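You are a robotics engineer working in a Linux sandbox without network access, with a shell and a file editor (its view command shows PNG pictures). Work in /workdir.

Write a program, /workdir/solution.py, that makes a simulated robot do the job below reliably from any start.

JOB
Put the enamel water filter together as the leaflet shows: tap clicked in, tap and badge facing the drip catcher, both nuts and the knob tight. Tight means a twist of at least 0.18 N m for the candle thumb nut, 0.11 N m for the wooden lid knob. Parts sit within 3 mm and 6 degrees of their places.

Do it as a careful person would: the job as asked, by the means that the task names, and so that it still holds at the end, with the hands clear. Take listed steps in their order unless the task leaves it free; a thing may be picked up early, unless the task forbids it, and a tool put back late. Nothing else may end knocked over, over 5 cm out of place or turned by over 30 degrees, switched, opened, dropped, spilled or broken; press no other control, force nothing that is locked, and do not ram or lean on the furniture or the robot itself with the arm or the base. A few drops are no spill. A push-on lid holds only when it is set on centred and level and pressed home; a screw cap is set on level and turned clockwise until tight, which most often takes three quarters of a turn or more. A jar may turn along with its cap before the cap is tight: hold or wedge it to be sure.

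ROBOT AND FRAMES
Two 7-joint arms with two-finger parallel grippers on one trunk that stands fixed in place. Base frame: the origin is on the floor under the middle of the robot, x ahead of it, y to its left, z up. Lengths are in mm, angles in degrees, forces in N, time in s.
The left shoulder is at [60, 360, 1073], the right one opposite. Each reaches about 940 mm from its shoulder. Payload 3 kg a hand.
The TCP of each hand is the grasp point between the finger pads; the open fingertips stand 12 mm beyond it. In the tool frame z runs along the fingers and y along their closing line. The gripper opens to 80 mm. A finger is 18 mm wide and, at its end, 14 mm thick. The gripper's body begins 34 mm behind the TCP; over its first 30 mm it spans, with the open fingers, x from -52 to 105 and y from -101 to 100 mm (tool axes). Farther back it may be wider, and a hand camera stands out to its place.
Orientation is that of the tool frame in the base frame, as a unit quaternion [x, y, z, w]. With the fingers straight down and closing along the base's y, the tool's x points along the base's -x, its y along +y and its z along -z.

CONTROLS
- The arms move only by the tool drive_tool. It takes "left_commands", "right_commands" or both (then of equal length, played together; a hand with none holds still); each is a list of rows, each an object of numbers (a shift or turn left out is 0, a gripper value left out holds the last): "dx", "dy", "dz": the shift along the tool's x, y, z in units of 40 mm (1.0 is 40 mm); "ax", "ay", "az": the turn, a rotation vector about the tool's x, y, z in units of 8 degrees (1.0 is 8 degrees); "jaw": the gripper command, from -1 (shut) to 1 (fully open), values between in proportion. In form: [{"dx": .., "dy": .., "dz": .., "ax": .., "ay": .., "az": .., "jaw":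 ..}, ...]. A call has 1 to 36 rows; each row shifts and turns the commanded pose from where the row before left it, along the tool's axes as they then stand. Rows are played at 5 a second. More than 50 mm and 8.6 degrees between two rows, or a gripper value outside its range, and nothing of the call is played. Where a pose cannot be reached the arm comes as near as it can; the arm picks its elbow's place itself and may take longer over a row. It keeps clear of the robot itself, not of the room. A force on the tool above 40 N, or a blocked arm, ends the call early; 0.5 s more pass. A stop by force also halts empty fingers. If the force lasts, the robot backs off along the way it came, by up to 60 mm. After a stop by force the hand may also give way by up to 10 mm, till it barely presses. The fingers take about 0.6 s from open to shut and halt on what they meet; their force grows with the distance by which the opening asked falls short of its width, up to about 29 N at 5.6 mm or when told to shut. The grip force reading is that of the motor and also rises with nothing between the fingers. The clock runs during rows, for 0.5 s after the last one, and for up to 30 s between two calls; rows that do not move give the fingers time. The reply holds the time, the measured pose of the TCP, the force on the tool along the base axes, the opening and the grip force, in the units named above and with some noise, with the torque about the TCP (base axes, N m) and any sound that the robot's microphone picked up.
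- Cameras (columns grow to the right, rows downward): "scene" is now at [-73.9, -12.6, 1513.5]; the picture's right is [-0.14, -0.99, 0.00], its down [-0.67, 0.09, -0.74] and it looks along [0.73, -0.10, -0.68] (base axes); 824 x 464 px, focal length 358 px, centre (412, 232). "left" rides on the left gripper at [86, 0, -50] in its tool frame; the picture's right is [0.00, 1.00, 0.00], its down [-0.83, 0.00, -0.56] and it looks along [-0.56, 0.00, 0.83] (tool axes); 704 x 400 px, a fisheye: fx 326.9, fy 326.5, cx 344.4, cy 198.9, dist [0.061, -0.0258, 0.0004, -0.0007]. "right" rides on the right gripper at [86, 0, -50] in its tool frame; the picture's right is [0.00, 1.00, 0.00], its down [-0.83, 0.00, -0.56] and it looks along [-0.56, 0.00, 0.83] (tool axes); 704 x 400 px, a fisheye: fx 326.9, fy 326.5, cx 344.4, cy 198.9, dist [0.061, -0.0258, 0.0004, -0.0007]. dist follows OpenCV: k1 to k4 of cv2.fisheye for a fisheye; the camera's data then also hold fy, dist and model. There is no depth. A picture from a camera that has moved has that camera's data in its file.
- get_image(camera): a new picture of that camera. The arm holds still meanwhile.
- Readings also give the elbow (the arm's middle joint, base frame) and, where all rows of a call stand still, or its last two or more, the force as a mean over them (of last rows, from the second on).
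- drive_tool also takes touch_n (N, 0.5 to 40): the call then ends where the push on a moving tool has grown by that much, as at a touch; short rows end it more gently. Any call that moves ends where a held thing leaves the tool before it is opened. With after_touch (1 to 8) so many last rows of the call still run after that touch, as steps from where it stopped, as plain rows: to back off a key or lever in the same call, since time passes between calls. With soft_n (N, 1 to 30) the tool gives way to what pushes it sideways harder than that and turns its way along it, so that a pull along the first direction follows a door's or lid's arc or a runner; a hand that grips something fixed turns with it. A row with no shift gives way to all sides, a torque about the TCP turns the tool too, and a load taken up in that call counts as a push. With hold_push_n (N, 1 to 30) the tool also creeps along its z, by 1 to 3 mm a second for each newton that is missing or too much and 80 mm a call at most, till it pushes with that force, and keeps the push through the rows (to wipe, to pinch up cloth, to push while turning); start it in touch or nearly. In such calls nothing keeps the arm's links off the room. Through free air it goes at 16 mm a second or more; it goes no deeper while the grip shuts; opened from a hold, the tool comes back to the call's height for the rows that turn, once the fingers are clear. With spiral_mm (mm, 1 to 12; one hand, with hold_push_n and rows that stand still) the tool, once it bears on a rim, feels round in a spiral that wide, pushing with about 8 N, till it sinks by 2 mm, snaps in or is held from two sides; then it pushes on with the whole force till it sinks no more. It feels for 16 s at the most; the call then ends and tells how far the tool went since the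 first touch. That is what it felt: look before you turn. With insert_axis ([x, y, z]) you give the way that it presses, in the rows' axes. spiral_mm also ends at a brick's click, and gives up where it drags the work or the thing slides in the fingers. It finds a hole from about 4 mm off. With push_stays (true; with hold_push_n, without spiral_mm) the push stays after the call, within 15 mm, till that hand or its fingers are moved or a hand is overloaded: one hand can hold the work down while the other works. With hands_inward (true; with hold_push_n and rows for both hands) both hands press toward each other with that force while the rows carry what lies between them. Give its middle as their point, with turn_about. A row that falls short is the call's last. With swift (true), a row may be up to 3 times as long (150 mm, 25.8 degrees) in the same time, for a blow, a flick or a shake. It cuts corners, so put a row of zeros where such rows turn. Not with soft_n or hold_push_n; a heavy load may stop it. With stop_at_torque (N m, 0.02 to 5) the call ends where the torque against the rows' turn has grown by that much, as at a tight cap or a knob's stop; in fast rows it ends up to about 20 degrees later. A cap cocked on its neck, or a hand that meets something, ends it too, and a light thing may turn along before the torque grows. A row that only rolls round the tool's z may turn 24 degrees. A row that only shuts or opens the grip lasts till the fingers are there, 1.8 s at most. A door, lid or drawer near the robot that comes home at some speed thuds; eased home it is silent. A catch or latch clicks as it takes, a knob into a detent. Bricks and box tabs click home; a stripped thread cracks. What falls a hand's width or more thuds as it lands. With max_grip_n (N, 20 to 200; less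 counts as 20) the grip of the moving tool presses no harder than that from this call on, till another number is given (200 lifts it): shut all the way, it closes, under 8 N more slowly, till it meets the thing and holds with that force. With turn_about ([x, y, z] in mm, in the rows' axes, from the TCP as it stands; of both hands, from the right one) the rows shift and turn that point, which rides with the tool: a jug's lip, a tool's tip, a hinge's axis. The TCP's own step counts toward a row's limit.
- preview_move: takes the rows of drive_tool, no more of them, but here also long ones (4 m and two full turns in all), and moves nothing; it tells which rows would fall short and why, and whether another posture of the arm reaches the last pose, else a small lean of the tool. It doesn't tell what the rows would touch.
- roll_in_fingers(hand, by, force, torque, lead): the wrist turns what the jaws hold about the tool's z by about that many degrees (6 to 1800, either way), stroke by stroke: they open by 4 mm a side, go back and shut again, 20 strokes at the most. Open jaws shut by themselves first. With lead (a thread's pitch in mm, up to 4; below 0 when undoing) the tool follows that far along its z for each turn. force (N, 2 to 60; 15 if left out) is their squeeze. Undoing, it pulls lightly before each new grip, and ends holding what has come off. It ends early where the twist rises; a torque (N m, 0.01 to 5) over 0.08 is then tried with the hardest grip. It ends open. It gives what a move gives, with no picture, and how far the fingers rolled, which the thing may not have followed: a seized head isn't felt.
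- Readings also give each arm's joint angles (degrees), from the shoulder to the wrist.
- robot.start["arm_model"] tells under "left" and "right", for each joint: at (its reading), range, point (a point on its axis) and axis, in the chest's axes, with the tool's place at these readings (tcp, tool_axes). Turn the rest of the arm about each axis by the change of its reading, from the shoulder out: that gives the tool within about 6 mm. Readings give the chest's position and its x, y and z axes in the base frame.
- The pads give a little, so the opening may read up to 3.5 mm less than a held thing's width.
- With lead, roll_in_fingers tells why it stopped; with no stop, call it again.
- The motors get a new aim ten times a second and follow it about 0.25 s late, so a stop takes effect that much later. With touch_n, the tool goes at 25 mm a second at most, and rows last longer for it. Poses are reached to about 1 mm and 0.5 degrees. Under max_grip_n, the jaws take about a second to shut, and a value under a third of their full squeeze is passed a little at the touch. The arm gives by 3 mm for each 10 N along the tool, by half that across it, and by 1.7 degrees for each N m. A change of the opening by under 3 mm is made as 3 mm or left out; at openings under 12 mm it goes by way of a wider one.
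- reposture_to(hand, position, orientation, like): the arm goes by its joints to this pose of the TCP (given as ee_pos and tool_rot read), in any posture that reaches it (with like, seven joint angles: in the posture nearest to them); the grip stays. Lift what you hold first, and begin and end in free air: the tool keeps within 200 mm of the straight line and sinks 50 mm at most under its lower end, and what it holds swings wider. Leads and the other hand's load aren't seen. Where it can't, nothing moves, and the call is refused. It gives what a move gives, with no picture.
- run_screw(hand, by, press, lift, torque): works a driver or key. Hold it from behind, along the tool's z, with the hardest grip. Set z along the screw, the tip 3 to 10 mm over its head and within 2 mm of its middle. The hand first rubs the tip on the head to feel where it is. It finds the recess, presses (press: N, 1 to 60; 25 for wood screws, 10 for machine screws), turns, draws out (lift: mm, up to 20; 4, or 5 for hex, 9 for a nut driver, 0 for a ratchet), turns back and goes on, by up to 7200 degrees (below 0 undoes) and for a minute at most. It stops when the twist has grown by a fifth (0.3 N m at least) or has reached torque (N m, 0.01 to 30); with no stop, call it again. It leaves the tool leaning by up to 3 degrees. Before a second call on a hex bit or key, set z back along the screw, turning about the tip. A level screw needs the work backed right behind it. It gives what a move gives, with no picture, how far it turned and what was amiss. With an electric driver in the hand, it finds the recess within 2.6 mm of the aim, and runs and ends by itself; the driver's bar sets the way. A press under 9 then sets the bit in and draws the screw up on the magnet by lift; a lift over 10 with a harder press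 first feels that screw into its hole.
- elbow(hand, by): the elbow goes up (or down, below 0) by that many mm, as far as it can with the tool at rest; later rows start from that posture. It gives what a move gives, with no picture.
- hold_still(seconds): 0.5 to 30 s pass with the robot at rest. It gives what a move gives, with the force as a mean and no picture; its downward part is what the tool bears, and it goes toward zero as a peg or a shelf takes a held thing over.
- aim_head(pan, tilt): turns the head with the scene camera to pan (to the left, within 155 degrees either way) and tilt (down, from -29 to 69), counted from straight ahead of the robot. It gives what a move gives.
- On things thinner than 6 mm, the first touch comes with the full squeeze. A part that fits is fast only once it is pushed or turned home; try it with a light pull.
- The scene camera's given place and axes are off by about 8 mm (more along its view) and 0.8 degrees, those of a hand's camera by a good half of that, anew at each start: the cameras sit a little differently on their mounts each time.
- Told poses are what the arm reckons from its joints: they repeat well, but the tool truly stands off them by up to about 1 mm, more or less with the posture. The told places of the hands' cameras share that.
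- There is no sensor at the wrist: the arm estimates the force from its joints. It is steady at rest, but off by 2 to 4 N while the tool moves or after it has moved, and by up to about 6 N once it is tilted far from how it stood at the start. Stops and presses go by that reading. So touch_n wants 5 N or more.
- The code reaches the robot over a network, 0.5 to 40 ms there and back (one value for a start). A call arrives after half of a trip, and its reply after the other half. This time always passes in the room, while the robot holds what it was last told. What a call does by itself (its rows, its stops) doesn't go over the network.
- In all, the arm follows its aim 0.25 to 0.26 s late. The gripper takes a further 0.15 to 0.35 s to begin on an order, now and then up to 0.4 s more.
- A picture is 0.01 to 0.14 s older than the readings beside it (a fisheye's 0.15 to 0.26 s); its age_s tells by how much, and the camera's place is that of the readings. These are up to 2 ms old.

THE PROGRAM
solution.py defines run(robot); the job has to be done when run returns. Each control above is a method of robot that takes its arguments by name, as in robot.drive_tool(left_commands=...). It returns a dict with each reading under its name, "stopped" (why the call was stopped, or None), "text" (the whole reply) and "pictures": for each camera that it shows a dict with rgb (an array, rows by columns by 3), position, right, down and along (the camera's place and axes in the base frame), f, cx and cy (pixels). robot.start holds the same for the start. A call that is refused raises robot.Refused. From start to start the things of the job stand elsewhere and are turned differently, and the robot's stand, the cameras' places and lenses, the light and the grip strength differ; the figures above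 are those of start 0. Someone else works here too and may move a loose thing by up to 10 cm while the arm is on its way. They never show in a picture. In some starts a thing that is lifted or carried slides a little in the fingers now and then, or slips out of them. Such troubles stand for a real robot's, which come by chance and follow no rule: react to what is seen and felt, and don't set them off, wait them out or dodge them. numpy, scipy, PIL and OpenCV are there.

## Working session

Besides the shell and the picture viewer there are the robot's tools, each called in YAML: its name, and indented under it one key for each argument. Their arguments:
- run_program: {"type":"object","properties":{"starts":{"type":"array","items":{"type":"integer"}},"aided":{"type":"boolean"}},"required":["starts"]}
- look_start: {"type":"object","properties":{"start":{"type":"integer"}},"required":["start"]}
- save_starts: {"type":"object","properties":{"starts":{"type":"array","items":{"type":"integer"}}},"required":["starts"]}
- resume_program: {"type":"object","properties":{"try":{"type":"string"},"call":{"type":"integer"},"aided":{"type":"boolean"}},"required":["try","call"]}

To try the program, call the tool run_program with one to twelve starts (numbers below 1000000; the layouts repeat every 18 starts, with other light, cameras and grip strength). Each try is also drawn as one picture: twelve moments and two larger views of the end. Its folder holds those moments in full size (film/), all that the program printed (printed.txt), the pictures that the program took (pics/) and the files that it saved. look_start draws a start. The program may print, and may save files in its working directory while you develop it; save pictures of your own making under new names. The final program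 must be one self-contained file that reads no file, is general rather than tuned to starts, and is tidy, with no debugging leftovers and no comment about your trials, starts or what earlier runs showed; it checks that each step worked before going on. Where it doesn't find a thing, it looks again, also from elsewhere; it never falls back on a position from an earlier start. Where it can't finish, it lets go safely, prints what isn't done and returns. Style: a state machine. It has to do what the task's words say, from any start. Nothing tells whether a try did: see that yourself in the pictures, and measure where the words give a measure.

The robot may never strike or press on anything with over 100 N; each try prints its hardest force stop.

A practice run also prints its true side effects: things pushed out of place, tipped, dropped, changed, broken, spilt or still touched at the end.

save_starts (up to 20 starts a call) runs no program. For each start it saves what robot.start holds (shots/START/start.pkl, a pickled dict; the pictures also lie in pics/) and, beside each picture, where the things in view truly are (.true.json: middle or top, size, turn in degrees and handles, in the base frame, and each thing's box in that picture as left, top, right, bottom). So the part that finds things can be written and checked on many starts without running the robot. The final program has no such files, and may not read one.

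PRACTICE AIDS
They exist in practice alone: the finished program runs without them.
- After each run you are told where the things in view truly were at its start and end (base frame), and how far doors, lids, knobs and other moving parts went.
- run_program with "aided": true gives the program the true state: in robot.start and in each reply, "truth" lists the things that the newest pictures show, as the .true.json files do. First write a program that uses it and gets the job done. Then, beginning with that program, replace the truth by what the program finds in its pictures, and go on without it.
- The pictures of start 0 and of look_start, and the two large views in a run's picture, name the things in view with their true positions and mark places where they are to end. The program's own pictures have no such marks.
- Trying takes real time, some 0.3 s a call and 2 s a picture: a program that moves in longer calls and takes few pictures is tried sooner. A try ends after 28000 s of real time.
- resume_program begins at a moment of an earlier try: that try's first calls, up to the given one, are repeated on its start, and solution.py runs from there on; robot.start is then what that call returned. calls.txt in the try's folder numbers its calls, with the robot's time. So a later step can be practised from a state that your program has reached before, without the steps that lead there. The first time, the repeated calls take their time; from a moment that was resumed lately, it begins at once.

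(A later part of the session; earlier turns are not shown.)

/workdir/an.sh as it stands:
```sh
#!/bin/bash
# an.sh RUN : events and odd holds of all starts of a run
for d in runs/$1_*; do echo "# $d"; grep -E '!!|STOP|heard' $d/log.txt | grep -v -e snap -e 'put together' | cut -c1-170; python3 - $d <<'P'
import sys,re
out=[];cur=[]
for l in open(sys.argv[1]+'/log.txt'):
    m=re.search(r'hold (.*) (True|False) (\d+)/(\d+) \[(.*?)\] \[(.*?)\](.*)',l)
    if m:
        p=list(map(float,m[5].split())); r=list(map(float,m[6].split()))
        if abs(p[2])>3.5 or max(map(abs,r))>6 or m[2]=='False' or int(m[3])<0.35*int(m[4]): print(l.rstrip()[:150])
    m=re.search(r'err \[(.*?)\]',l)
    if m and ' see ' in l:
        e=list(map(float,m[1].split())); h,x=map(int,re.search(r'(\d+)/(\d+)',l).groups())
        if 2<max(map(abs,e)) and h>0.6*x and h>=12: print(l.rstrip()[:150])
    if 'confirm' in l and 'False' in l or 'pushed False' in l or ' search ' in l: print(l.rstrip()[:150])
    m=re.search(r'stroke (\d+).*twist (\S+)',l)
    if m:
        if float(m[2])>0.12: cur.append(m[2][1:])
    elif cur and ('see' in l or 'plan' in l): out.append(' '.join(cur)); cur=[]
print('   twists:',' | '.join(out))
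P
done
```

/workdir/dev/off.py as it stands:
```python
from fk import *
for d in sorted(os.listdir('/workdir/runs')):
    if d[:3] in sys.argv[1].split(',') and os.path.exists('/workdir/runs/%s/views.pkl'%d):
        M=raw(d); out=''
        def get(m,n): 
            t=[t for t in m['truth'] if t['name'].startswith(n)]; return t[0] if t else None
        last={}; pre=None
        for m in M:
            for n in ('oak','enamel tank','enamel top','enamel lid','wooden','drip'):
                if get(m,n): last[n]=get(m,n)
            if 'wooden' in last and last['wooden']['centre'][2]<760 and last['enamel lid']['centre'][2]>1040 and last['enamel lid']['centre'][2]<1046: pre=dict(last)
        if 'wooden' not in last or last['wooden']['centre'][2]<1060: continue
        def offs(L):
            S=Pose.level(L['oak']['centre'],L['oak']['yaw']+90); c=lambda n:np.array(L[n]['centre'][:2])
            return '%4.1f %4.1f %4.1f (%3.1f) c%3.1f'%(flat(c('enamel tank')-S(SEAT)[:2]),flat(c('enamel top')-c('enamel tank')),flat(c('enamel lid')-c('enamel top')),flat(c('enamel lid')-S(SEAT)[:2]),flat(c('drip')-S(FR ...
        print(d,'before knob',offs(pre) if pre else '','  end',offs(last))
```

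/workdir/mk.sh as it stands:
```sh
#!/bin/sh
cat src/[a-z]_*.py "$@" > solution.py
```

View /workdir/pics/o.png

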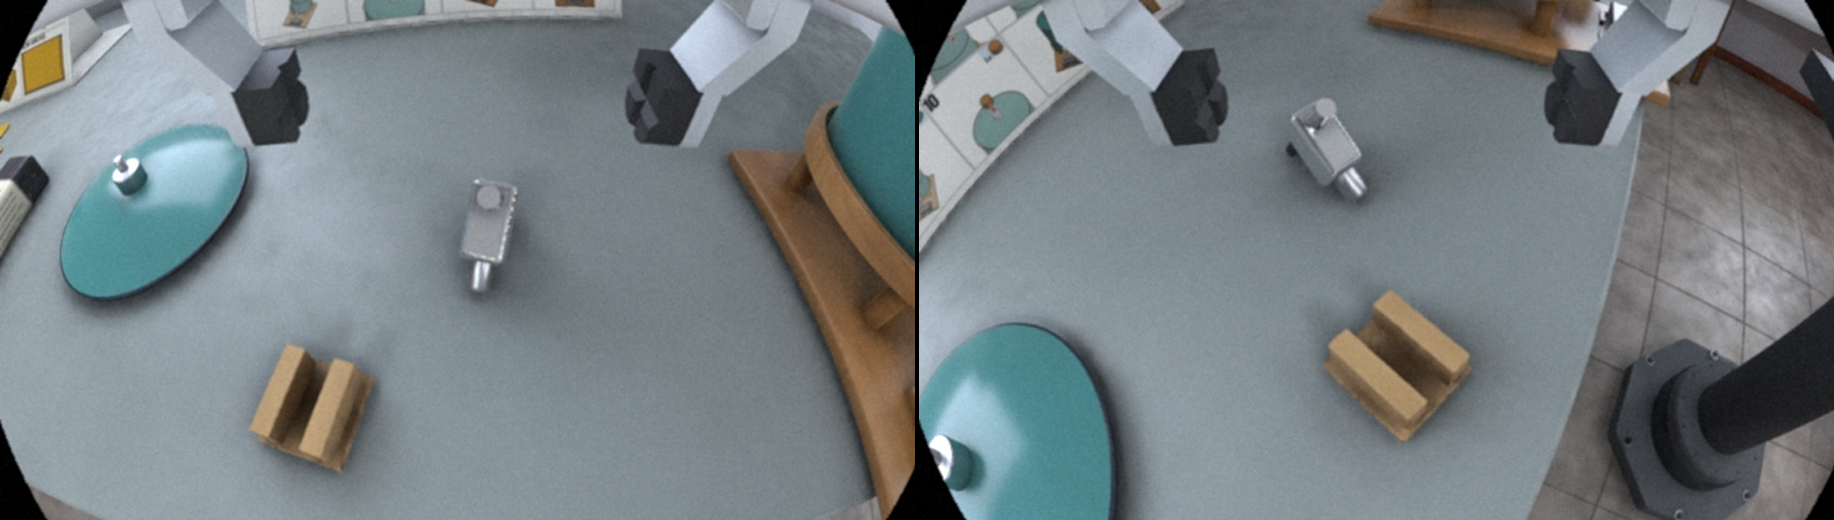

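```bash
cd /workdir; ./an.sh 057 2>&1 | grep -v start102 | cut -c1-200 | head -90; cd dev; python3 off.py 057 2>&1 | cut -c1-220 | tail -14
```

```text
 471  776     STOP stopped in row 4 (right hand): the held thing left the tool; the commanded pose is now the measured one
 471  776 !! place_candles: the filter candle is no longer in the fingers
 560  885 !! place_candles: the filter candle is not where it was seen last
 649  993 !! place_candles: the filter candle is not where it was seen last
 738 1101 !! place_candles: the filter candle is not where it was seen last
 827 1210 !! place_candles: the filter candle is not where it was seen last
 828 1212 !! Not done: lid, filter candle, lid knob, thumb nut, thumb nut
 546  869     search filter candle False [ 594.6 -343.4  730. ] err [-44.4  48.6  15. ] tilt 90
 549  872     search filter candle False [ 594.6 -343.4  730. ] err [-44.4  48.6  15. ] tilt 90
 553  878     search filter candle False [ 594.6 -343.4  730. ] err [-44.4  48.6  15. ] tilt 90
 553  878     search filter candle False [ 594.6 -343.4  730. ] err [-44.4  48.6  15. ] tilt 90
 556  881     search filter candle False [ 594.6 -343.4  730. ] err [-44.4  48.6  15. ] tilt 90
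 556  881     search filter candle False [ 594.6 -343.4  730. ] err [-44.4  48.6  15. ] tilt 90
 559  884     search filter candle False [ 594.6 -343.4  730. ] err [-44.4  48.6  15. ] tilt 90
 559  884     search filter candle False [ 594.6 -343.4  730. ] err [-44.4  48.6  15. ] tilt 90
 635  977     search filter candle False [ 594.6 -343.4  730. ] err [-44.4  48.6  15. ] tilt 90
 638  980     search filter candle False [ 594.6 -343.4  730. ] err [-44.4  48.6  15. ] tilt 90
 642  986     search filter candle False [ 594.6 -343.4  730. ] err [-44.4  48.6  15. ] tilt 90
 642  986     search filter candle False [ 594.6 -343.4  730. ] err [-44.4  48.6  15. ] tilt 90
 645  989     search filter candle False [ 594.6 -343.4  730. ] err [-44.4  48.6  15. ] tilt 90
 645  989     search filter candle False [ 594.6 -343.4  730. ] err [-44.4  48.6  15. ] tilt 90
 648  992     search filter candle False [ 594.6 -343.4  730. ] err [-44.4  48.6  15. ] tilt 90
 648  992     search filter candle False [ 594.6 -343.4  730. ] err [-44.4  48.6  15. ] tilt 90
 724 1085     search filter candle False [ 594.6 -343.4  730. ] err [-44.4  48.6  15. ] tilt 90
 727 1088     search filter candle False [ 594.6 -343.4  730. ] err [-44.4  48.6  15. ] tilt 90
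 731 1094     search filter candle False [ 594.6 -343.4  730. ] err [-44.4  48.6  15. ] tilt 90
 731 1094     search filter candle False [ 594.6 -343.4  730. ] err [-44.4  48.6  15. ] tilt 90
 734 1097     search filter candle False [ 594.6 -343.4  730. ] err [-44.4  48.6  15. ] tilt 90
 734 1097     search filter candle False [ 594.6 -343.4  730. ] err [-44.4  48.6  15. ] tilt 90
 737 1100     search filter candle False [ 594.6 -343.4  730. ] err [-44.4  48.6  15. ] tilt 90
 737 1100     search filter candle False [ 594.6 -343.4  730. ] err [-44.4  48.6  15. ] tilt 90
 813 1194     search filter candle False [ 594.6 -343.4  730. ] err [-44.4  48.6  15. ] tilt 90
 816 1197     search filter candle False [ 594.6 -343.4  730. ] err [-44.4  48.6  15. ] tilt 90
 820 1203     search filter candle False [ 594.6 -343.4  730. ] err [-44.4  48.6  15. ] tilt 90
 820 1203     search filter candle False [ 594.6 -343.4  730. ] err [-44.4  48.6  15. ] tilt 90
 823 1206     search filter candle False [ 594.6 -343.4  730. ] err [-44.4  48.6  15. ] tilt 90
 823 1206     search filter candle False [ 594.6 -343.4  730. ] err [-44.4  48.6  15. ] tilt 90
 826 1208     search filter candle False [ 594.6 -343.4  730. ] err [-44.4  48.6  15. ] tilt 90
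 826 1208     search filter candle False [ 594.6 -343.4  730. ] err [-44.4  48.6  15. ] tilt 90
   twists: 
# runs/057_start126
 988 1612     heard: thud
 988 1612     STOP stopped in row 16 (right hand): the held thing left the tool; the commanded pose is now the measured one
 988 1612 !! fit_knob: the lid knob is no longer in the fingers
1044 1678     STOP stopped in row 5 (right hand): the held thing left the tool; the commanded pose is now the measured one
1044 1678 !! fit_knob: the lid knob is no longer in the fingers
  84  163     search thumb nut False [ 742.  -558.7  730. ] err [ 1.  -0.7  0. ]
 253  408     search candle seal True [575.6 253.9 730. ] err [-0.4  0.9  0. ]
   twists: .20 .24 .22 .15 .34 | .35 | .16 .18 .25
# runs/057_start127
   twists: .14 .28 .48 | .25 .32 | .15 .31
# runs/057_start128
1037 1707     search lid knob True [ 733.4 -282.6  730. ] err [-0.6  1.4  0. ]
   twists: .15 .28 .20 .28 | .14 .20 .23 .22 | .20 .26
# runs/057_start129
   twists: .21 .20 .13 .21 .28 .18 .13 .30 | .27 .22 .14 .21 .13 .18 .25 | .14 .14 .25
# runs/057_start130
  79  152     search filter candle False [ 656. -371.  730.] err [ 1. -1.  0.]
  79  152     search candle seal False [ 597.1 -253.5  730. ] err [ 1.1 -0.5  0. ]
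  83  159     search lid knob False [ 613.6 -612.1  730. ] err [ 0.6 -1.1  0. ]
  83  159     search candle seal False [ 597.1 -253.5  730. ] err [ 1.1 -0.5  0. ]
 162  261     search candle seal False [ 597.1 -253.5  730. ] err [ 1.1 -0.5  0. ]
   twists: .23 .44 | .27 .32 | .39
# runs/057_start131
 183  323     heard: thud
 183  323     STOP stopped in row 11 (left hand): the held thing left the tool; the commanded pose is now the measured one
 183  323 !! place_tank: the tank is no longer in the fingers
 296  492    pushed False [563.1 -13.6 841.4] [ 0.3  1.5 -0.2]
 513  864     search thumb nut True [ 766.9 -248.5  730. ] err [ 0.9 -0.5  0. ]
1077 1767     hold lid True 49/58 [1.  0.1 6.3] [ 0.3  0.3 -0.1] err [0.2 0.1 0.7]
1080 1769     hold lid True 45/51 [1.2 0.2 6.4] [ 0.2  0.2 -0.1] err [ 0.7 -0.6  0.5]
   twists: .16 .18 .16 .17 .16 .29 | .21 .23 .13 .26 | .16 .16 .21 .25
# runs/057_start132
   twists: .16 .21 .26 .19 .16 .29 | .24 .20 .21 .31 | .13 .19 .34
# runs/057_start133
   twists: .34 | .19 .32 | .16 .40
# runs/057_start134
 360  578     search filter candle True [ 690.5 -491.5  730. ] err [-0.5 -0.5  0. ]
   twists: .21 .24 .26 | .16 .27 .14 .15 .20 .22 | .20 .24
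# runs/057_start135
 909 1483     heard: thud
 909 1483     STOP stopped in row 23 (right hand): the held thing left the tool; the commanded pose is now the measured one
 909 1483 !! fit_knob: the lid knob is no longer in the fingers
  35   76     search candle seal True [ 577.4 -148.9  730. ] err [0.4 1.1 0. ]
 156  268     hold tank True 72/92 [-0.5 -0.5  4.6] [ 1.4  0.3 -1.1] err [0.5 1.4 1.3] yaw -0.6
 162  273     hold tank True 77/92 [ 0.1 -0.6  4.8] [ 1.4  0.4 -0.7] err [0.3 1.4 0.9] yaw -1.2
 292  470     hold candle seal True 38/50 [-0.6 -0.1  4.1] [ 0.1 -0.  -0. ] err [0.6 0.6 0.8]
 298  475     hold candle seal True 37/50 [-0.7  0.   4. ] [ 0.1 -0.  -0. ] err [-0.4  0.3  1.3] tilt 1
 444  729     search lid False [714.5 551.5 730. ] err [-0.5  0.5  0.5]
   twists: .23 .26 | .17 .32 | .15 .26
057_start126 before knob  1.4  2.0  1.0 (1.9) c2.2   end  1.4  2.0  2.2 (2.8) c2.2
057_start127 before knob  1.5  2.2  1.0 (0.8) c0.9   end  1.5  2.0  1.0 (1.6) c0.9
057_start128 before knob  1.3  2.2  1.0 (0.5) c1.4   end  1.3  1.0  1.0 (0.5) c1.4
057_start129 before knob  1.0  2.0  0.0 (1.0) c1.6   end  1.0  1.0  1.4 (1.6) c1.3
057_start130 before knob  1.2  1.4  0.0 (1.0) c1.6   end  1.2  1.4  1.4 (1.2) c1.6
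057_start131 before knob  2.2  1.4  1.0 (0.8) c1.5   end  2.2  1.4  1.0 (0.8) c1.5
057_start132 before knob  1.2  1.0  1.0 (1.0) c1.6   end  1.6  1.0  0.0 (1.2) c1.6
057_start133 before knob  1.6  1.4  0.0 (0.2) c1.6   end  1.2  1.0  1.0 (2.3) c1.6
057_start134 before knob  1.2  2.2  1.0 (0.8) c1.5   end  1.2  2.2  1.0 (0.8) c1.5
057_start135 before knob  1.7  0.0  1.0 (1.5) c1.2   end  1.7  0.0  0.0 (1.7) c1.2
057_start136 before knob  1.6  2.2  1.0 (2.0) c1.3   end  1.6  1.0  1.4 (2.4) c1.3
```

```bash
cd /workdir; ./mk.sh; python3 dev/unused.py; python3 -m py_compile solution.py && wc solution.py; grep -n -i 'truth\|open(\|start [0-9]\|debug\|_log' solution.py; grep -n '#' solution.py | cut -c1-150; cp solution.py final_a.py
```

```text
[] 2058
 2058 12013 99520 solution.py
24:# ---------------------------------------------------------------- geometry
104:# ---------------------------------------------------------------- pictures
230:# ---------------------------------------------------------------- edge models
422:# ---------------------------------------------------------------- the parts
722:# ---------------------------------------------------------------- finding parts
969:# ---------------------------------------------------------------- arms
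975:# The gripper as spheres (x, y, z, radius) in the tool frame; a finger's y counts from its pad.
981:# The forearm as spheres (share of the way from wrist to elbow, offset to the left, radius).
1136:# ---------------------------------------------------------------- planning
1306:# ---------------------------------------------------------------- handling
1607:# ---------------------------------------------------------------- the job
1609:# A thread ends at top in its base's frame and takes its part travel mm above the part's place.
1610:# The fingers hold the part at grip over its foot. It counts as tight after two twists (N m) above firm
1611:# or one above sure; both lie above the twist that is asked for by more than the reading's noise.
```

run_program:
  starts: [1008,1009,1010,1011,1012,1013,1014,1015,1016,1017,1018,1019]

```text
start 1008: the program ran to its end; ended at 1915 s after 1162 calls; force stops 0; side effects: none; picture: runs/061_start1008/film.png
truly, at the start (base frame, mm): oak filter stand middle [812.0, -127.0, 767.0], turned -88.0 degrees; drip catcher middle [629.0, 91.0, 741.0], turned -79.0 degrees; enamel tank middle [853.0, 143.0, 790.0], turned -139.0 degrees; enamel top chamber middle [807.0, -337.0, 790.0], turned -89.0 degrees; candle seal middle [595.0, -37.0, 735.0], turned -99.0 degrees; filter candle middle [656.0, -389.0, 766.0], turned -82.0 degrees; candle seal middle [804.0, -525.0, 735.0], turned 121.0 degrees; filter candle middle [887.0, -560.0, 766.0], turned -118.0 degrees; enamel lid middle [816.0, 416.0, 755.0], turned 157.0 degrees; push-in tap middle [686.0, 185.0, 772.0], turned -109.0 degrees; candle thumb nut middle [608.0, -241.0, 737.0], turned -161.0 degrees; candle thumb nut middle [741.0,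 -558.0, 737.0], turned -172.0 degrees; wooden lid knob middle [673.0, -605.0, 741.0], turned -35.0 degrees; tap rest middle [679.0, 188.0, 742.0], turned -109.0 degrees
truly, at the end (base frame, mm): oak filter stand middle [666.0, -85.0, 767.0], turned -91.0 degrees; drip catcher middle [562.0, -84.0, 755.0], turned -91.0 degrees; enamel tank middle [709.0, -85.0, 856.0], turned -91.0 degrees; enamel top chamber middle [708.0, -86.0, 966.0], turned -91.0 degrees; enamel lid middle [708.0, -85.0, 1044.0], turned 122.0 degrees; push-in tap middle [591.0, -83.0, 837.0], turned -91.0 degrees; wooden lid knob middle [708.0, -85.0, 1070.0], turned 80.0 degrees; bean packet middle [728.0, 640.0, 750.0], turned -6.0 degrees
truly, parts that move: yellow mailer right inner wall turns from 90 (shut) to 0 (open) degrees: 0 at the start, 0 to 0 on the way, 0 at the end; yellow mailer right wall top turns from 90 (shut) to 0 (open) degrees: 0 at the start, 0 to 0 on the way, 0 at the end
The water filter is put together.

start 1009: the program ran to its end; ended at 1752 s after 1048 calls; force stops 0; side effects: none; picture: runs/061_start1009/film.png
truly, at the start (base frame, mm): oak filter stand middle [769.0, 41.0, 767.0], turned -87.0 degrees; drip catcher middle [574.0, 310.0, 741.0], turned -89.0 degrees; enamel tank middle [818.0, 308.0, 790.0], turned -106.0 degrees; enamel top chamber middle [833.0, -172.0, 790.0], turned -92.0 degrees; candle seal middle [583.0, -61.0, 735.0], turned 13.0 degrees; filter candle middle [738.0, -372.0, 766.0], turned -11.0 degrees; candle seal middle [674.0, -234.0, 735.0], turned -14.0 degrees; filter candle middle [627.0, -134.0, 766.0], turned -55.0 degrees; enamel lid middle [745.0, 581.0, 755.0], turned 152.0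 degrees; push-in tap middle [615.0, 412.0, 772.0], turned -104.0 degrees; candle thumb nut middle [585.0, 23.0, 737.0], turned -75.0 degrees; candle thumb nut middle [635.0, -373.0, 737.0], turned 100.0 degrees; wooden lid knob middle [866.0, -330.0, 741.0], turned 96.0 degrees; tap rest middle [607.0, 414.0, 742.0], turned -104.0 degrees
truly, at the end (base frame, mm): oak filter stand middle [664.0, 11.0, 767.0], turned -83.0 degrees; drip catcher middle [560.0, -1.0, 755.0], turned -83.0 degrees; enamel tank middle [706.0, 17.0, 856.0], turned -85.0 degrees; enamel top chamber middle [706.0, 16.0, 966.0], turned -83.0 degrees; enamel lid middle [707.0, 16.0, 1044.0], turned 64.0 degrees; push-in tap middle [588.0, 8.0, 837.0], turned -85.0 degrees; wooden lid knob middle [707.0, 16.0, 1070.0], turned 82.0 degrees; tap rest middle [607.0, 414.0, 742.0], turned -104.0 degrees
truly, parts that move: yellow mailer right inner wall turns from 90 (shut) to 0 (open) degrees: 0 at the start, 0 to 0 on the way, 0 at the end
The water filter is put together.

start 1010: the program ran to its end; ended at 1882 s after 1124 calls; force stops 0; side effects: none; picture: runs/061_start1010/film.png
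truly, at the start (base frame, mm): oak filter stand middle [791.0, 102.0, 767.0], turned -86.0 degrees; drip catcher middle [563.0, 249.0, 741.0], turned -82.0 degrees; enamel tank middle [886.0, 333.0, 790.0], turned -86.0 degrees; enamel top chamber middle [929.0, -167.0, 790.0], turned -32.0 degrees; candle seal middle [552.0, -81.0, 735.0], turned -156.0 degrees; filter candle middle [931.0, -332.0, 766.0], turned -50.0 degrees; candle seal middle [632.0, -358.0, 735.0], turned -169.0 degrees; filter candle middle [575.0, -230.0, 766.0], turned -107.0 degrees; enamel lid middle [827.0, 582.0, 755.0], turned 94.0 degrees; push-in tap middle [721.0, 326.0, 772.0], turned -127.0 degrees; candle thumb nut middle [591.0, 131.0, 737.0], turned 1.0 degrees; candle thumb nut middle [718.0, -118.0, 737.0], turned 2.0 degrees; wooden lid knob middle [774.0, -216.0, 741.0], turned -166.0 degrees; tap rest middle [714.0, 331.0, 742.0], turned -127.0 degrees
truly, at the end (base frame, mm): oak filter stand middle [664.0, -34.0, 767.0], turned -89.0 degrees; drip catcher middle [560.0, -35.0, 755.0], turned -89.0 degrees; enamel tank middle [708.0, -33.0, 856.0], turned -88.0 degrees; enamel top chamber middle [707.0, -33.0, 966.0], turned -89.0 degrees; enamel lid middle [708.0, -33.0, 1044.0], turned 10.0 degrees; push-in tap middle [589.0, -36.0, 837.0], turned -88.0 degrees; wooden lid knob middle [708.0, -33.0, 1070.0], turned -129.0 degrees; tap rest middle [714.0, 331.0, 742.0], turned -127.0 degrees
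The water filter is put together.

start 1011: the program ran to its end; ended at 1679 s after 1030 calls; force stops 0; side effects: none; picture: runs/061_start1011/film.png
truly, at the start (base frame, mm): oak filter stand middle [749.0, -21.0, 767.0], turned -86.0 degrees; drip catcher middle [644.0, 161.0, 741.0], turned -108.0 degrees; enamel tank middle [867.0, 218.0, 790.0], turned -79.0 degrees; enamel top chamber middle [886.0, -240.0, 790.0], turned -1.0 degrees; candle seal middle [680.0, -347.0, 735.0], turned 58.0 degrees; filter candle middle [733.0, -210.0, 766.0], turned -129.0 degrees; candle seal middle [753.0, -481.0, 735.0], turned 164.0 degrees; filter candle middle [592.0, -249.0, 766.0], turned 36.0 degrees; enamel lid middle [799.0, 433.0, 755.0], turned 178.0 degrees; push-in tap middle [682.0, 292.0, 772.0], turned -95.0 degrees; candle thumb nut middle [619.0, -171.0, 737.0], turned -117.0 degrees; candle thumb nut middle [626.0, -448.0, 737.0], turned 77.0 degrees; wooden lid knob middle [755.0, -311.0, 741.0], turned 12.0 degrees; tap rest middle [674.0, 293.0, 742.0], turned -95.0 degrees
truly, at the end (base frame, mm): oak filter stand middle [666.0, -18.0, 767.0], turned -90.0 degrees; drip catcher middle [562.0, -19.0, 755.0], turned 90.0 degrees; enamel tank middle [709.0, -17.0, 856.0], turned -90.0 degrees; enamel top chamber middle [709.0, -18.0, 966.0], turned -90.0 degrees; enamel lid middle [709.0, -18.0, 1044.0], turned 102.0 degrees; push-in tap middle [591.0, -17.0, 837.0], turned -90.0 degrees; wooden lid knob middle [709.0, -18.0, 1070.0], turned 115.0 degrees; tap rest middle [674.0, 293.0, 742.0], turned -95.0 degrees; bean packet middle [728.0, 740.0, 750.0], turned -6.0 degrees
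The water filter is put together.

start 1012: the program ran to its end; ended at 1699 s after 1026 calls; force stops 0; side effects: none; picture: runs/061_start1012/film.png
truly, at the start (base frame, mm): oak filter stand middle [776.0, -110.0, 767.0], turned -90.0 degrees; drip catcher middle [625.0, 61.0, 741.0], turned 67.0 degrees; enamel tank middle [876.0, 120.0, 790.0], turned -103.0 degrees; enamel top chamber middle [875.0, -346.0, 790.0], turned -160.0 degrees; candle seal middle [596.0, -253.0, 735.0], turned 95.0 degrees; filter candle middle [655.0, -370.0, 766.0], turned -133.0 degrees; candle seal middle [841.0, -493.0, 735.0], turned -144.0 degrees; filter candle middle [691.0, -502.0, 766.0], turned 140.0 degrees; enamel lid middle [722.0, 355.0, 755.0], turned -79.0 degrees; push-in tap middle [607.0, 177.0, 772.0], turned -112.0 degrees; candle thumb nut middle [591.0, -189.0, 737.0], turned 30.0 degrees; candle thumb nut middle [573.0, -468.0, 737.0], turned -126.0 degrees; wooden lid knob middle [613.0, -611.0, 741.0], turned -79.0 degrees; tap rest middle [600.0, 180.0, 742.0], turned -112.0 degrees
truly, at the end (base frame, mm): oak filter stand middle [664.0, -111.0, 767.0], turned -90.0 degrees; drip catcher middle [560.0, -112.0, 755.0], turned 90.0 degrees; enamel tank middle [708.0, -111.0, 856.0], turned -90.0 degrees; enamel top chamber middle [708.0, -111.0, 966.0], turned -90.0 degrees; enamel lid middle [708.0, -111.0, 1044.0], turned -113.0 degrees; push-in tap middle [590.0, -110.0, 837.0], turned -90.0 degrees; wooden lid knob middle [708.0, -111.0, 1070.0], turned -23.0 degrees; bean packet middle [728.0, 640.0, 750.0], turned -6.0 degrees
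truly, parts that move: yellow mailer right inner wall turns from 90 (shut) to 0 (open) degrees: 0 at the start, 0 to 0 on the way, 0 at the end
The water filter is put together.

start 1013: the program ran to its end; ended at 771 s after 462 calls; force stops 0; side effects: wf candle0 broken; picture: runs/061_start1013/film.png
truly, at the start (base frame, mm): oak filter stand middle [776.0, 90.0, 767.0], turned -90.0 degrees; drip catcher middle [608.0, 270.0, 741.0], turned 20.0 degrees; enamel tank middle [803.0, 307.0, 790.0], turned -92.0 degrees; enamel top chamber middle [889.0, -171.0, 790.0], turned -21.0 degrees; candle seal middle [651.0, -84.0, 735.0], turned -33.0 degrees; filter candle middle [582.0, -45.0, 766.0], turned -119.0 degrees; candle seal middle [583.0, 157.0, 735.0], turned 59.0 degrees; filter candle middle [628.0, -154.0, 766.0], turned -41.0 degrees; enamel lid middle [801.0, 549.0, 755.0], turned -135.0 degrees; push-in tap middle [624.0, 451.0, 772.0], turned -92.0 degrees; candle thumb nut middle [728.0, -194.0, 737.0], turned 9.0 degrees; candle thumb nut middle [617.0, -340.0, 737.0], turned -172.0 degrees; wooden lid knob middle [691.0, -311.0, 741.0], turned 60.0 degrees; tap rest middle [616.0, 451.0, 742.0], turned -92.0 degrees
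truly, at the end (base frame, mm): oak filter stand middle [776.0, 90.0, 767.0], turned -90.0 degrees; drip catcher middle [608.0, 270.0, 741.0], turned 20.0 degrees; enamel tank middle [803.0, 307.0, 790.0], turned -92.0 degrees; enamel top chamber middle [889.0, -171.0, 790.0], turned -21.0 degrees; candle seal middle [651.0, -84.0, 735.0], turned -33.0 degrees; filter candle middle [-1917.0, 10064.0, -59999.0], turned -70.0 degrees; candle seal middle [583.0, 157.0, 735.0], turned 59.0 degrees; filter candle middle [628.0, -154.0, 766.0], turned -41.0 degrees; enamel lid middle [801.0, 549.0, 755.0], turned -135.0 degrees; push-in tap middle [624.0, 451.0, 772.0], turned -92.0 degrees; candle thumb nut middle [728.0, -194.0, 737.0], turned 9.0 degrees; candle thumb nut middle [617.0, -340.0, 737.0], turned -172.0 degrees; wooden lid knob middle [691.0, -311.0, 741.0], turned 60.0 degrees; tap rest middle [616.0, 451.0, 742.0], turned -92.0 degrees
place_stand: the filter candle is no longer in the fingers
place_stand: the filter candle is not where it was seen last
place_stand: the filter candle is not where it was seen last
place_stand: the filter candle is not where it was seen last
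place_stand: the filter candle is not where it was seen last
Not done: tank, top chamber, lid, filter candle, filter candle, lid knob, thumb nut, thumb nut, candle seal, candle seal, drip catcher, tap

start 1014: the program ran to its end; ended at 1802 s after 1127 calls; force stops 1, the hardest at 40 N; side effects: none; picture: runs/061_start1014/film.png
truly, at the start (base frame, mm): oak filter stand middle [740.0, -28.0, 767.0], turned -88.0 degrees; drip catcher middle [601.0, 232.0, 741.0], turned -86.0 degrees; enamel tank middle [865.0, 210.0, 790.0], turned -83.0 degrees; enamel top chamber middle [850.0, -284.0, 790.0], turned -152.0 degrees; candle seal middle [653.0, -296.0, 735.0], turned -96.0 degrees; filter candle middle [587.0, -467.0, 766.0], turned -152.0 degrees; candle seal middle [582.0, -176.0, 735.0], turned -58.0 degrees; filter candle middle [644.0, -238.0, 766.0], turned -172.0 degrees; enamel lid middle [728.0, 513.0, 755.0], turned 140.0 degrees; push-in tap middle [690.0, 333.0, 772.0], turned -59.0 degrees; candle thumb nut middle [573.0, -238.0, 737.0], turned -45.0 degrees; candle thumb nut middle [693.0, -387.0, 737.0], turned -96.0 degrees; wooden lid knob middle [561.0, -66.0, 741.0], turned 89.0 degrees; tap rest middle [684.0, 329.0, 742.0], turned -59.0 degrees
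truly, at the end (base frame, mm): oak filter stand middle [669.0, -39.0, 767.0], turned -90.0 degrees; drip catcher middle [565.0, -40.0, 755.0], turned -90.0 degrees; enamel tank middle [712.0, -38.0, 856.0], turned -90.0 degrees; enamel top chamber middle [711.0, -38.0, 966.0], turned -89.0 degrees; enamel lid middle [711.0, -38.0, 1044.0], turned 103.0 degrees; push-in tap middle [594.0, -37.0, 837.0], turned -90.0 degrees; wooden lid knob middle [711.0, -38.0, 1070.0], turned -97.0 degrees; tap rest middle [684.0, 329.0, 742.0], turned -59.0 degrees; bean packet middle [728.0, 740.0, 750.0], turned -6.0 degrees
truly, parts that move: yellow mailer right inner wall turns from 90 (shut) to 0 (open) degrees: 0 at the start, 0 to 0 on the way, 0 at the end
The water filter is put together.

start 1015: the program ran to its end; ended at 1644 s after 1041 calls; force stops 0; side effects: none; picture: runs/061_start1015/film.png
truly, at the start (base frame, mm): oak filter stand middle [820.0, 33.0, 767.0], turned -94.0 degrees; drip catcher middle [687.0, 280.0, 741.0], turned -136.0 degrees; enamel tank middle [839.0, 280.0, 790.0], turned -91.0 degrees; enamel top chamber middle [816.0, -210.0, 790.0], turned -87.0 degrees; candle seal middle [571.0, -114.0, 735.0], turned 109.0 degrees; filter candle middle [654.0, -122.0, 766.0], turned -153.0 degrees; candle seal middle [854.0, -342.0, 735.0], turned -156.0 degrees; filter candle middle [648.0, -346.0, 766.0], turned 51.0 degrees; enamel lid middle [824.0, 542.0, 755.0], turned -45.0 degrees; push-in tap middle [695.0, 371.0, 772.0], turned -81.0 degrees; candle thumb nut middle [628.0, 8.0, 737.0], turned -14.0 degrees; candle thumb nut middle [648.0, -280.0, 737.0], turned -67.0 degrees; wooden lid knob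 middle [665.0, -412.0, 741.0], turned 74.0 degrees; tap rest middle [687.0, 370.0, 742.0], turned -81.0 degrees
truly, at the end (base frame, mm): oak filter stand middle [666.0, 21.0, 767.0], turned -89.0 degrees; drip catcher middle [562.0, 20.0, 755.0], turned -89.0 degrees; enamel tank middle [709.0, 23.0, 856.0], turned -89.0 degrees; enamel top chamber middle [708.0, 22.0, 966.0], turned -89.0 degrees; filter candle middle [709.0, 62.0, 966.0], turned -175.0 degrees; filter candle middle [708.0, -17.0, 966.0], turned 52.0 degrees; enamel lid middle [902.0, 599.0, 755.0], turned -45.0 degrees; push-in tap middle [590.0, 20.0, 837.0], turned -89.0 degrees; candle thumb nut middle [708.0, 61.0, 1009.0], turned 46.0 degrees; candle thumb nut middle [709.0, -17.0, 1009.0], turned -39.0 degrees; wooden lid knob middle [665.0, -412.0, 741.0], turned 74.0 degrees; tap rest middle [687.0, 370.0, 742.0], turned -81.0 degrees
truly, parts that move: yellow mailer right inner wall turns from 90 (shut) to 0 (open) degrees: 0 at the start, 0 to 0 on the way, 0 at the end
place_candles: the filter candle is no longer in the fingers
place_lid: no hand can take the lid to its place
place_lid: no hand can take the lid to its place
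place_lid: no hand can take the lid to its place
place_lid: no hand can take the lid to its place
place_lid: no hand can take the lid to its place
Not done: lid, lid knob

start 1016: the program ran to its end; ended at 1954 s after 1214 calls; force stops 0; side effects: none; picture: runs/061_start1016/film.png
truly, at the start (base frame, mm): oak filter stand middle [839.0, -13.0, 767.0], turned -89.0 degrees; drip catcher middle [606.0, 187.0, 741.0], turned 172.0 degrees; enamel tank middle [774.0, 247.0, 790.0], turned -88.0 degrees; enamel top chamber middle [823.0, -265.0, 790.0], turned 14.0 degrees; candle seal middle [612.0, 67.0, 735.0], turned 45.0 degrees; filter candle middle [575.0, -214.0, 766.0], turned -79.0 degrees; candle seal middle [677.0, -346.0, 735.0], turned -164.0 degrees; filter candle middle [762.0, -420.0, 766.0], turned 123.0 degrees; enamel lid middle [795.0, 502.0, 755.0], turned 156.0 degrees; push-in tap middle [615.0, 327.0, 772.0], turned -55.0 degrees; candle thumb nut middle [570.0, -293.0, 737.0], turned 125.0 degrees; candle thumb nut middle [774.0, -519.0, 737.0], turned -26.0 degrees; wooden lid knob middle [612.0, -123.0, 741.0], turned -91.0 degrees; tap rest middle [609.0, 322.0, 742.0], turned -55.0 degrees
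truly, at the end (base frame, mm): oak filter stand middle [667.0, -49.0, 767.0], turned -89.0 degrees; drip catcher middle [563.0, -52.0, 755.0], turned 91.0 degrees; enamel tank middle [711.0, -48.0, 856.0], turned -89.0 degrees; enamel top chamber middle [711.0, -48.0, 966.0], turned -89.0 degrees; enamel lid middle [710.0, -48.0, 1044.0], turned 124.0 degrees; push-in tap middle [593.0, -50.0, 837.0], turned -89.0 degrees; wooden lid knob middle [710.0, -48.0, 1070.0], turned -36.0 degrees; tap rest middle [609.0, 322.0, 742.0], turned -55.0 degrees; bean packet middle [728.0, 740.0, 750.0], turned -6.0 degrees
truly, parts that move: yellow mailer right inner wall turns from 90 (shut) to 0 (open) degrees: 0 at the start, 0 to 0 on the way, 0 at the end
place_lid: the lid is no longer in the fingers
place_lid: the lid is no longer in the fingers
place_lid: the lid is no longer in the fingers
The water filter is put together.

start 1017: the program ran to its end; ended at 1791 s after 1090 calls; force stops 0; side effects: none; picture: runs/061_start1017/film.png
truly, at the start (base frame, mm): oak filter stand middle [789.0, 26.0, 767.0], turned -87.0 degrees; drip catcher middle [655.0, 213.0, 741.0], turned 94.0 degrees; enamel tank middle [839.0, 309.0, 790.0], turned -84.0 degrees; enamel top chamber middle [838.0, -227.0, 790.0], turned -89.0 degrees; candle seal middle [586.0, -8.0, 735.0], turned -139.0 degrees; filter candle middle [662.0, -444.0, 766.0], turned 154.0 degrees; candle seal middle [646.0, -130.0, 735.0], turned 10.0 degrees; filter candle middle [814.0, -369.0, 766.0], turned -21.0 degrees; enamel lid middle [715.0, 551.0, 755.0], turned 62.0 degrees; push-in tap middle [645.0, 323.0, 772.0], turned -112.0 degrees; candle thumb nut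 middle [688.0, -184.0, 737.0], turned 60.0 degrees; candle thumb nut middle [558.0, 110.0, 737.0], turned 139.0 degrees; wooden lid knob middle [633.0, -294.0, 741.0], turned -173.0 degrees; tap rest middle [638.0, 326.0, 742.0], turned -112.0 degrees
truly, at the end (base frame, mm): oak filter stand middle [665.0, -27.0, 767.0], turned -83.0 degrees; drip catcher middle [562.0, -39.0, 755.0], turned 97.0 degrees; enamel tank middle [709.0, -22.0, 856.0], turned -84.0 degrees; enamel top chamber middle [708.0, -22.0, 966.0], turned -83.0 degrees; enamel lid middle [708.0, -22.0, 1044.0], turned -8.0 degrees; push-in tap middle [592.0, -35.0, 837.0], turned -84.0 degrees; wooden lid knob middle [708.0, -22.0, 1070.0], turned -75.0 degrees; tap rest middle [638.0, 326.0, 742.0], turned -112.0 degrees
truly, parts that move: yellow mailer right inner wall turns from 90 (shut) to 0 (open) degrees: 0 at the start, 0 to 0 on the way, 0 at the end; yellow mailer right wall top turns from 90 (shut) to 0 (open) degrees: 0 at the start, 0 to 0 on the way, 0 at the end
place_lid: the lid is no longer in the fingers
The water filter is put together.

start 1018: the program ran to its end; ended at 2153 s after 1360 calls; force stops 0; side effects: none; picture: runs/061_start1018/film.png
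truly, at the start (base frame, mm): oak filter stand middle [783.0, -73.0, 767.0], turned -91.0 degrees; drip catcher middle [611.0, 91.0, 741.0], turned -144.0 degrees; enamel tank middle [826.0, 149.0, 790.0], turned -101.0 degrees; enamel top chamber middle [879.0, -331.0, 790.0], turned 122.0 degrees; candle seal middle [589.0, -83.0, 735.0], turned 172.0 degrees; filter candle middle [668.0, -244.0, 766.0], turned -163.0 degrees; candle seal middle [579.0, -167.0, 735.0], turned -37.0 degrees; filter candle middle [679.0, -487.0, 766.0], turned -26.0 degrees; enamel lid middle [775.0, 420.0, 755.0], turned 11.0 degrees; push-in tap middle [593.0, 279.0, 772.0], turned -110.0 degrees; candle thumb nut middle [566.0, -454.0, 737.0], turned 146.0 degrees; candle thumb nut middle [898.0, -517.0, 737.0], turned 115.0 degrees; wooden lid knob middle [628.0, -323.0, 741.0], turned -63.0 degrees; tap rest middle [585.0, 281.0, 742.0], turned -110.0 degrees
truly, at the end (base frame, mm): oak filter stand middle [663.0, -83.0, 767.0], turned -91.0 degrees; drip catcher middle [559.0, -82.0, 755.0], turned 89.0 degrees; enamel tank middle [707.0, -83.0, 856.0], turned -92.0 degrees; enamel top chamber middle [707.0, -84.0, 966.0], turned -90.0 degrees; enamel lid middle [707.0, -85.0, 1044.0], turned -21.0 degrees; push-in tap middle [589.0, -79.0, 837.0], turned -92.0 degrees; wooden lid knob middle [707.0, -85.0, 1070.0], turned 57.0 degrees; tap rest middle [585.0, 281.0, 742.0], turned -110.0 degrees; bean packet middle [728.0, 690.0, 750.0], turned -6.0 degrees
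truly, parts that move: yellow mailer right inner wall turns from 90 (shut) to 0 (open) degrees: 0 at the start, 0 to 0 on the way, 0 at the end
The water filter is put together.

start 1019: the program ran to its end; ended at 1709 s after 1019 calls; force stops 0; side effects: none; picture: runs/061_start1019/film.png
truly, at the start (base frame, mm): oak filter stand middle [816.0, -42.0, 767.0], turned -96.0 degrees; drip catcher middle [648.0, 145.0, 741.0], turned -170.0 degrees; enamel tank middle [844.0, 239.0, 790.0], turned -81.0 degrees; enamel top chamber middle [849.0, -312.0, 790.0], turned -128.0 degrees; candle seal middle [590.0, 3.0, 735.0], turned 174.0 degrees; filter candle middle [669.0, -394.0, 766.0], turned 65.0 degrees; candle seal middle [625.0, -135.0, 735.0], turned 73.0 degrees; filter candle middle [729.0, -510.0, 766.0], turned 52.0 degrees; enamel lid middle [810.0, 511.0, 755.0], turned -9.0 degrees; push-in tap middle [603.0, 341.0, 772.0], turned -112.0 degrees; candle thumb nut middle [694.0, -284.0, 737.0], turned 0.0 degrees; candle thumb nut middle [592.0, -208.0, 737.0], turned -1.0 degrees; wooden lid knob middle [606.0, -293.0, 741.0], turned -63.0 degrees; tap rest middle [595.0, 344.0, 742.0], turned -112.0 degrees
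truly, at the end (base frame, mm): oak filter stand middle [664.0, -51.0, 767.0], turned -90.0 degrees; drip catcher middle [560.0, -50.0, 755.0], turned -90.0 degrees; enamel tank middle [708.0, -51.0, 856.0], turned -91.0 degrees; enamel top chamber middle [706.0, -51.0, 966.0], turned -89.0 degrees; enamel lid middle [705.0, -52.0, 1044.0], turned -50.0 degrees; push-in tap middle [589.0, -49.0, 837.0], turned -91.0 degrees; wooden lid knob middle [705.0, -52.0, 1070.0], turned 47.0 degrees; tap rest middle [595.0, 345.0, 742.0], turned -112.0 degrees; bean packet middle [728.0, 740.0, 750.0], turned -6.0 degrees
truly, parts that move: yellow mailer right inner wall turns from 90 (shut) to 0 (open) degrees: 0 at the start, 0 to 0 on the way, 0 at the end
The water filter is put together.
```

```bash
cd /workdir; ls; ls runs | tail -5; ls runs/061* | head -40; wc -l src/*.py
```

```text
__pycache__
an.sh
dev
final_a.py
lay.py
lg.sh
mk.sh
pics
res.sh
runs
shots
solution.py
src
src_bak_047
src_bak_051
src_bak_056
start0
061_start1015
061_start1016
061_start1017
061_start1018
061_start1019
runs/061_start1008:
calls.txt
film
film.png
pics
printed.txt
solution.py

runs/061_start1009:
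calls.txt
film
film.png
pics
printed.txt
solution.py

runs/061_start1010:
calls.txt
film
film.png
pics
printed.txt
solution.py

runs/061_start1011:
calls.txt
film
film.png
pics
printed.txt
solution.py

runs/061_start1012:
calls.txt
film
film.png
pics
printed.txt
solution.py

  102 src/a_geom.py
  317 src/b_view.py
  300 src/c_parts.py
  247 src/d_find.py
  167 src/e_arm.py
  170 src/f_plan.py
  301 src/g_work.py
  454 src/h_job.py
 2058 total
```

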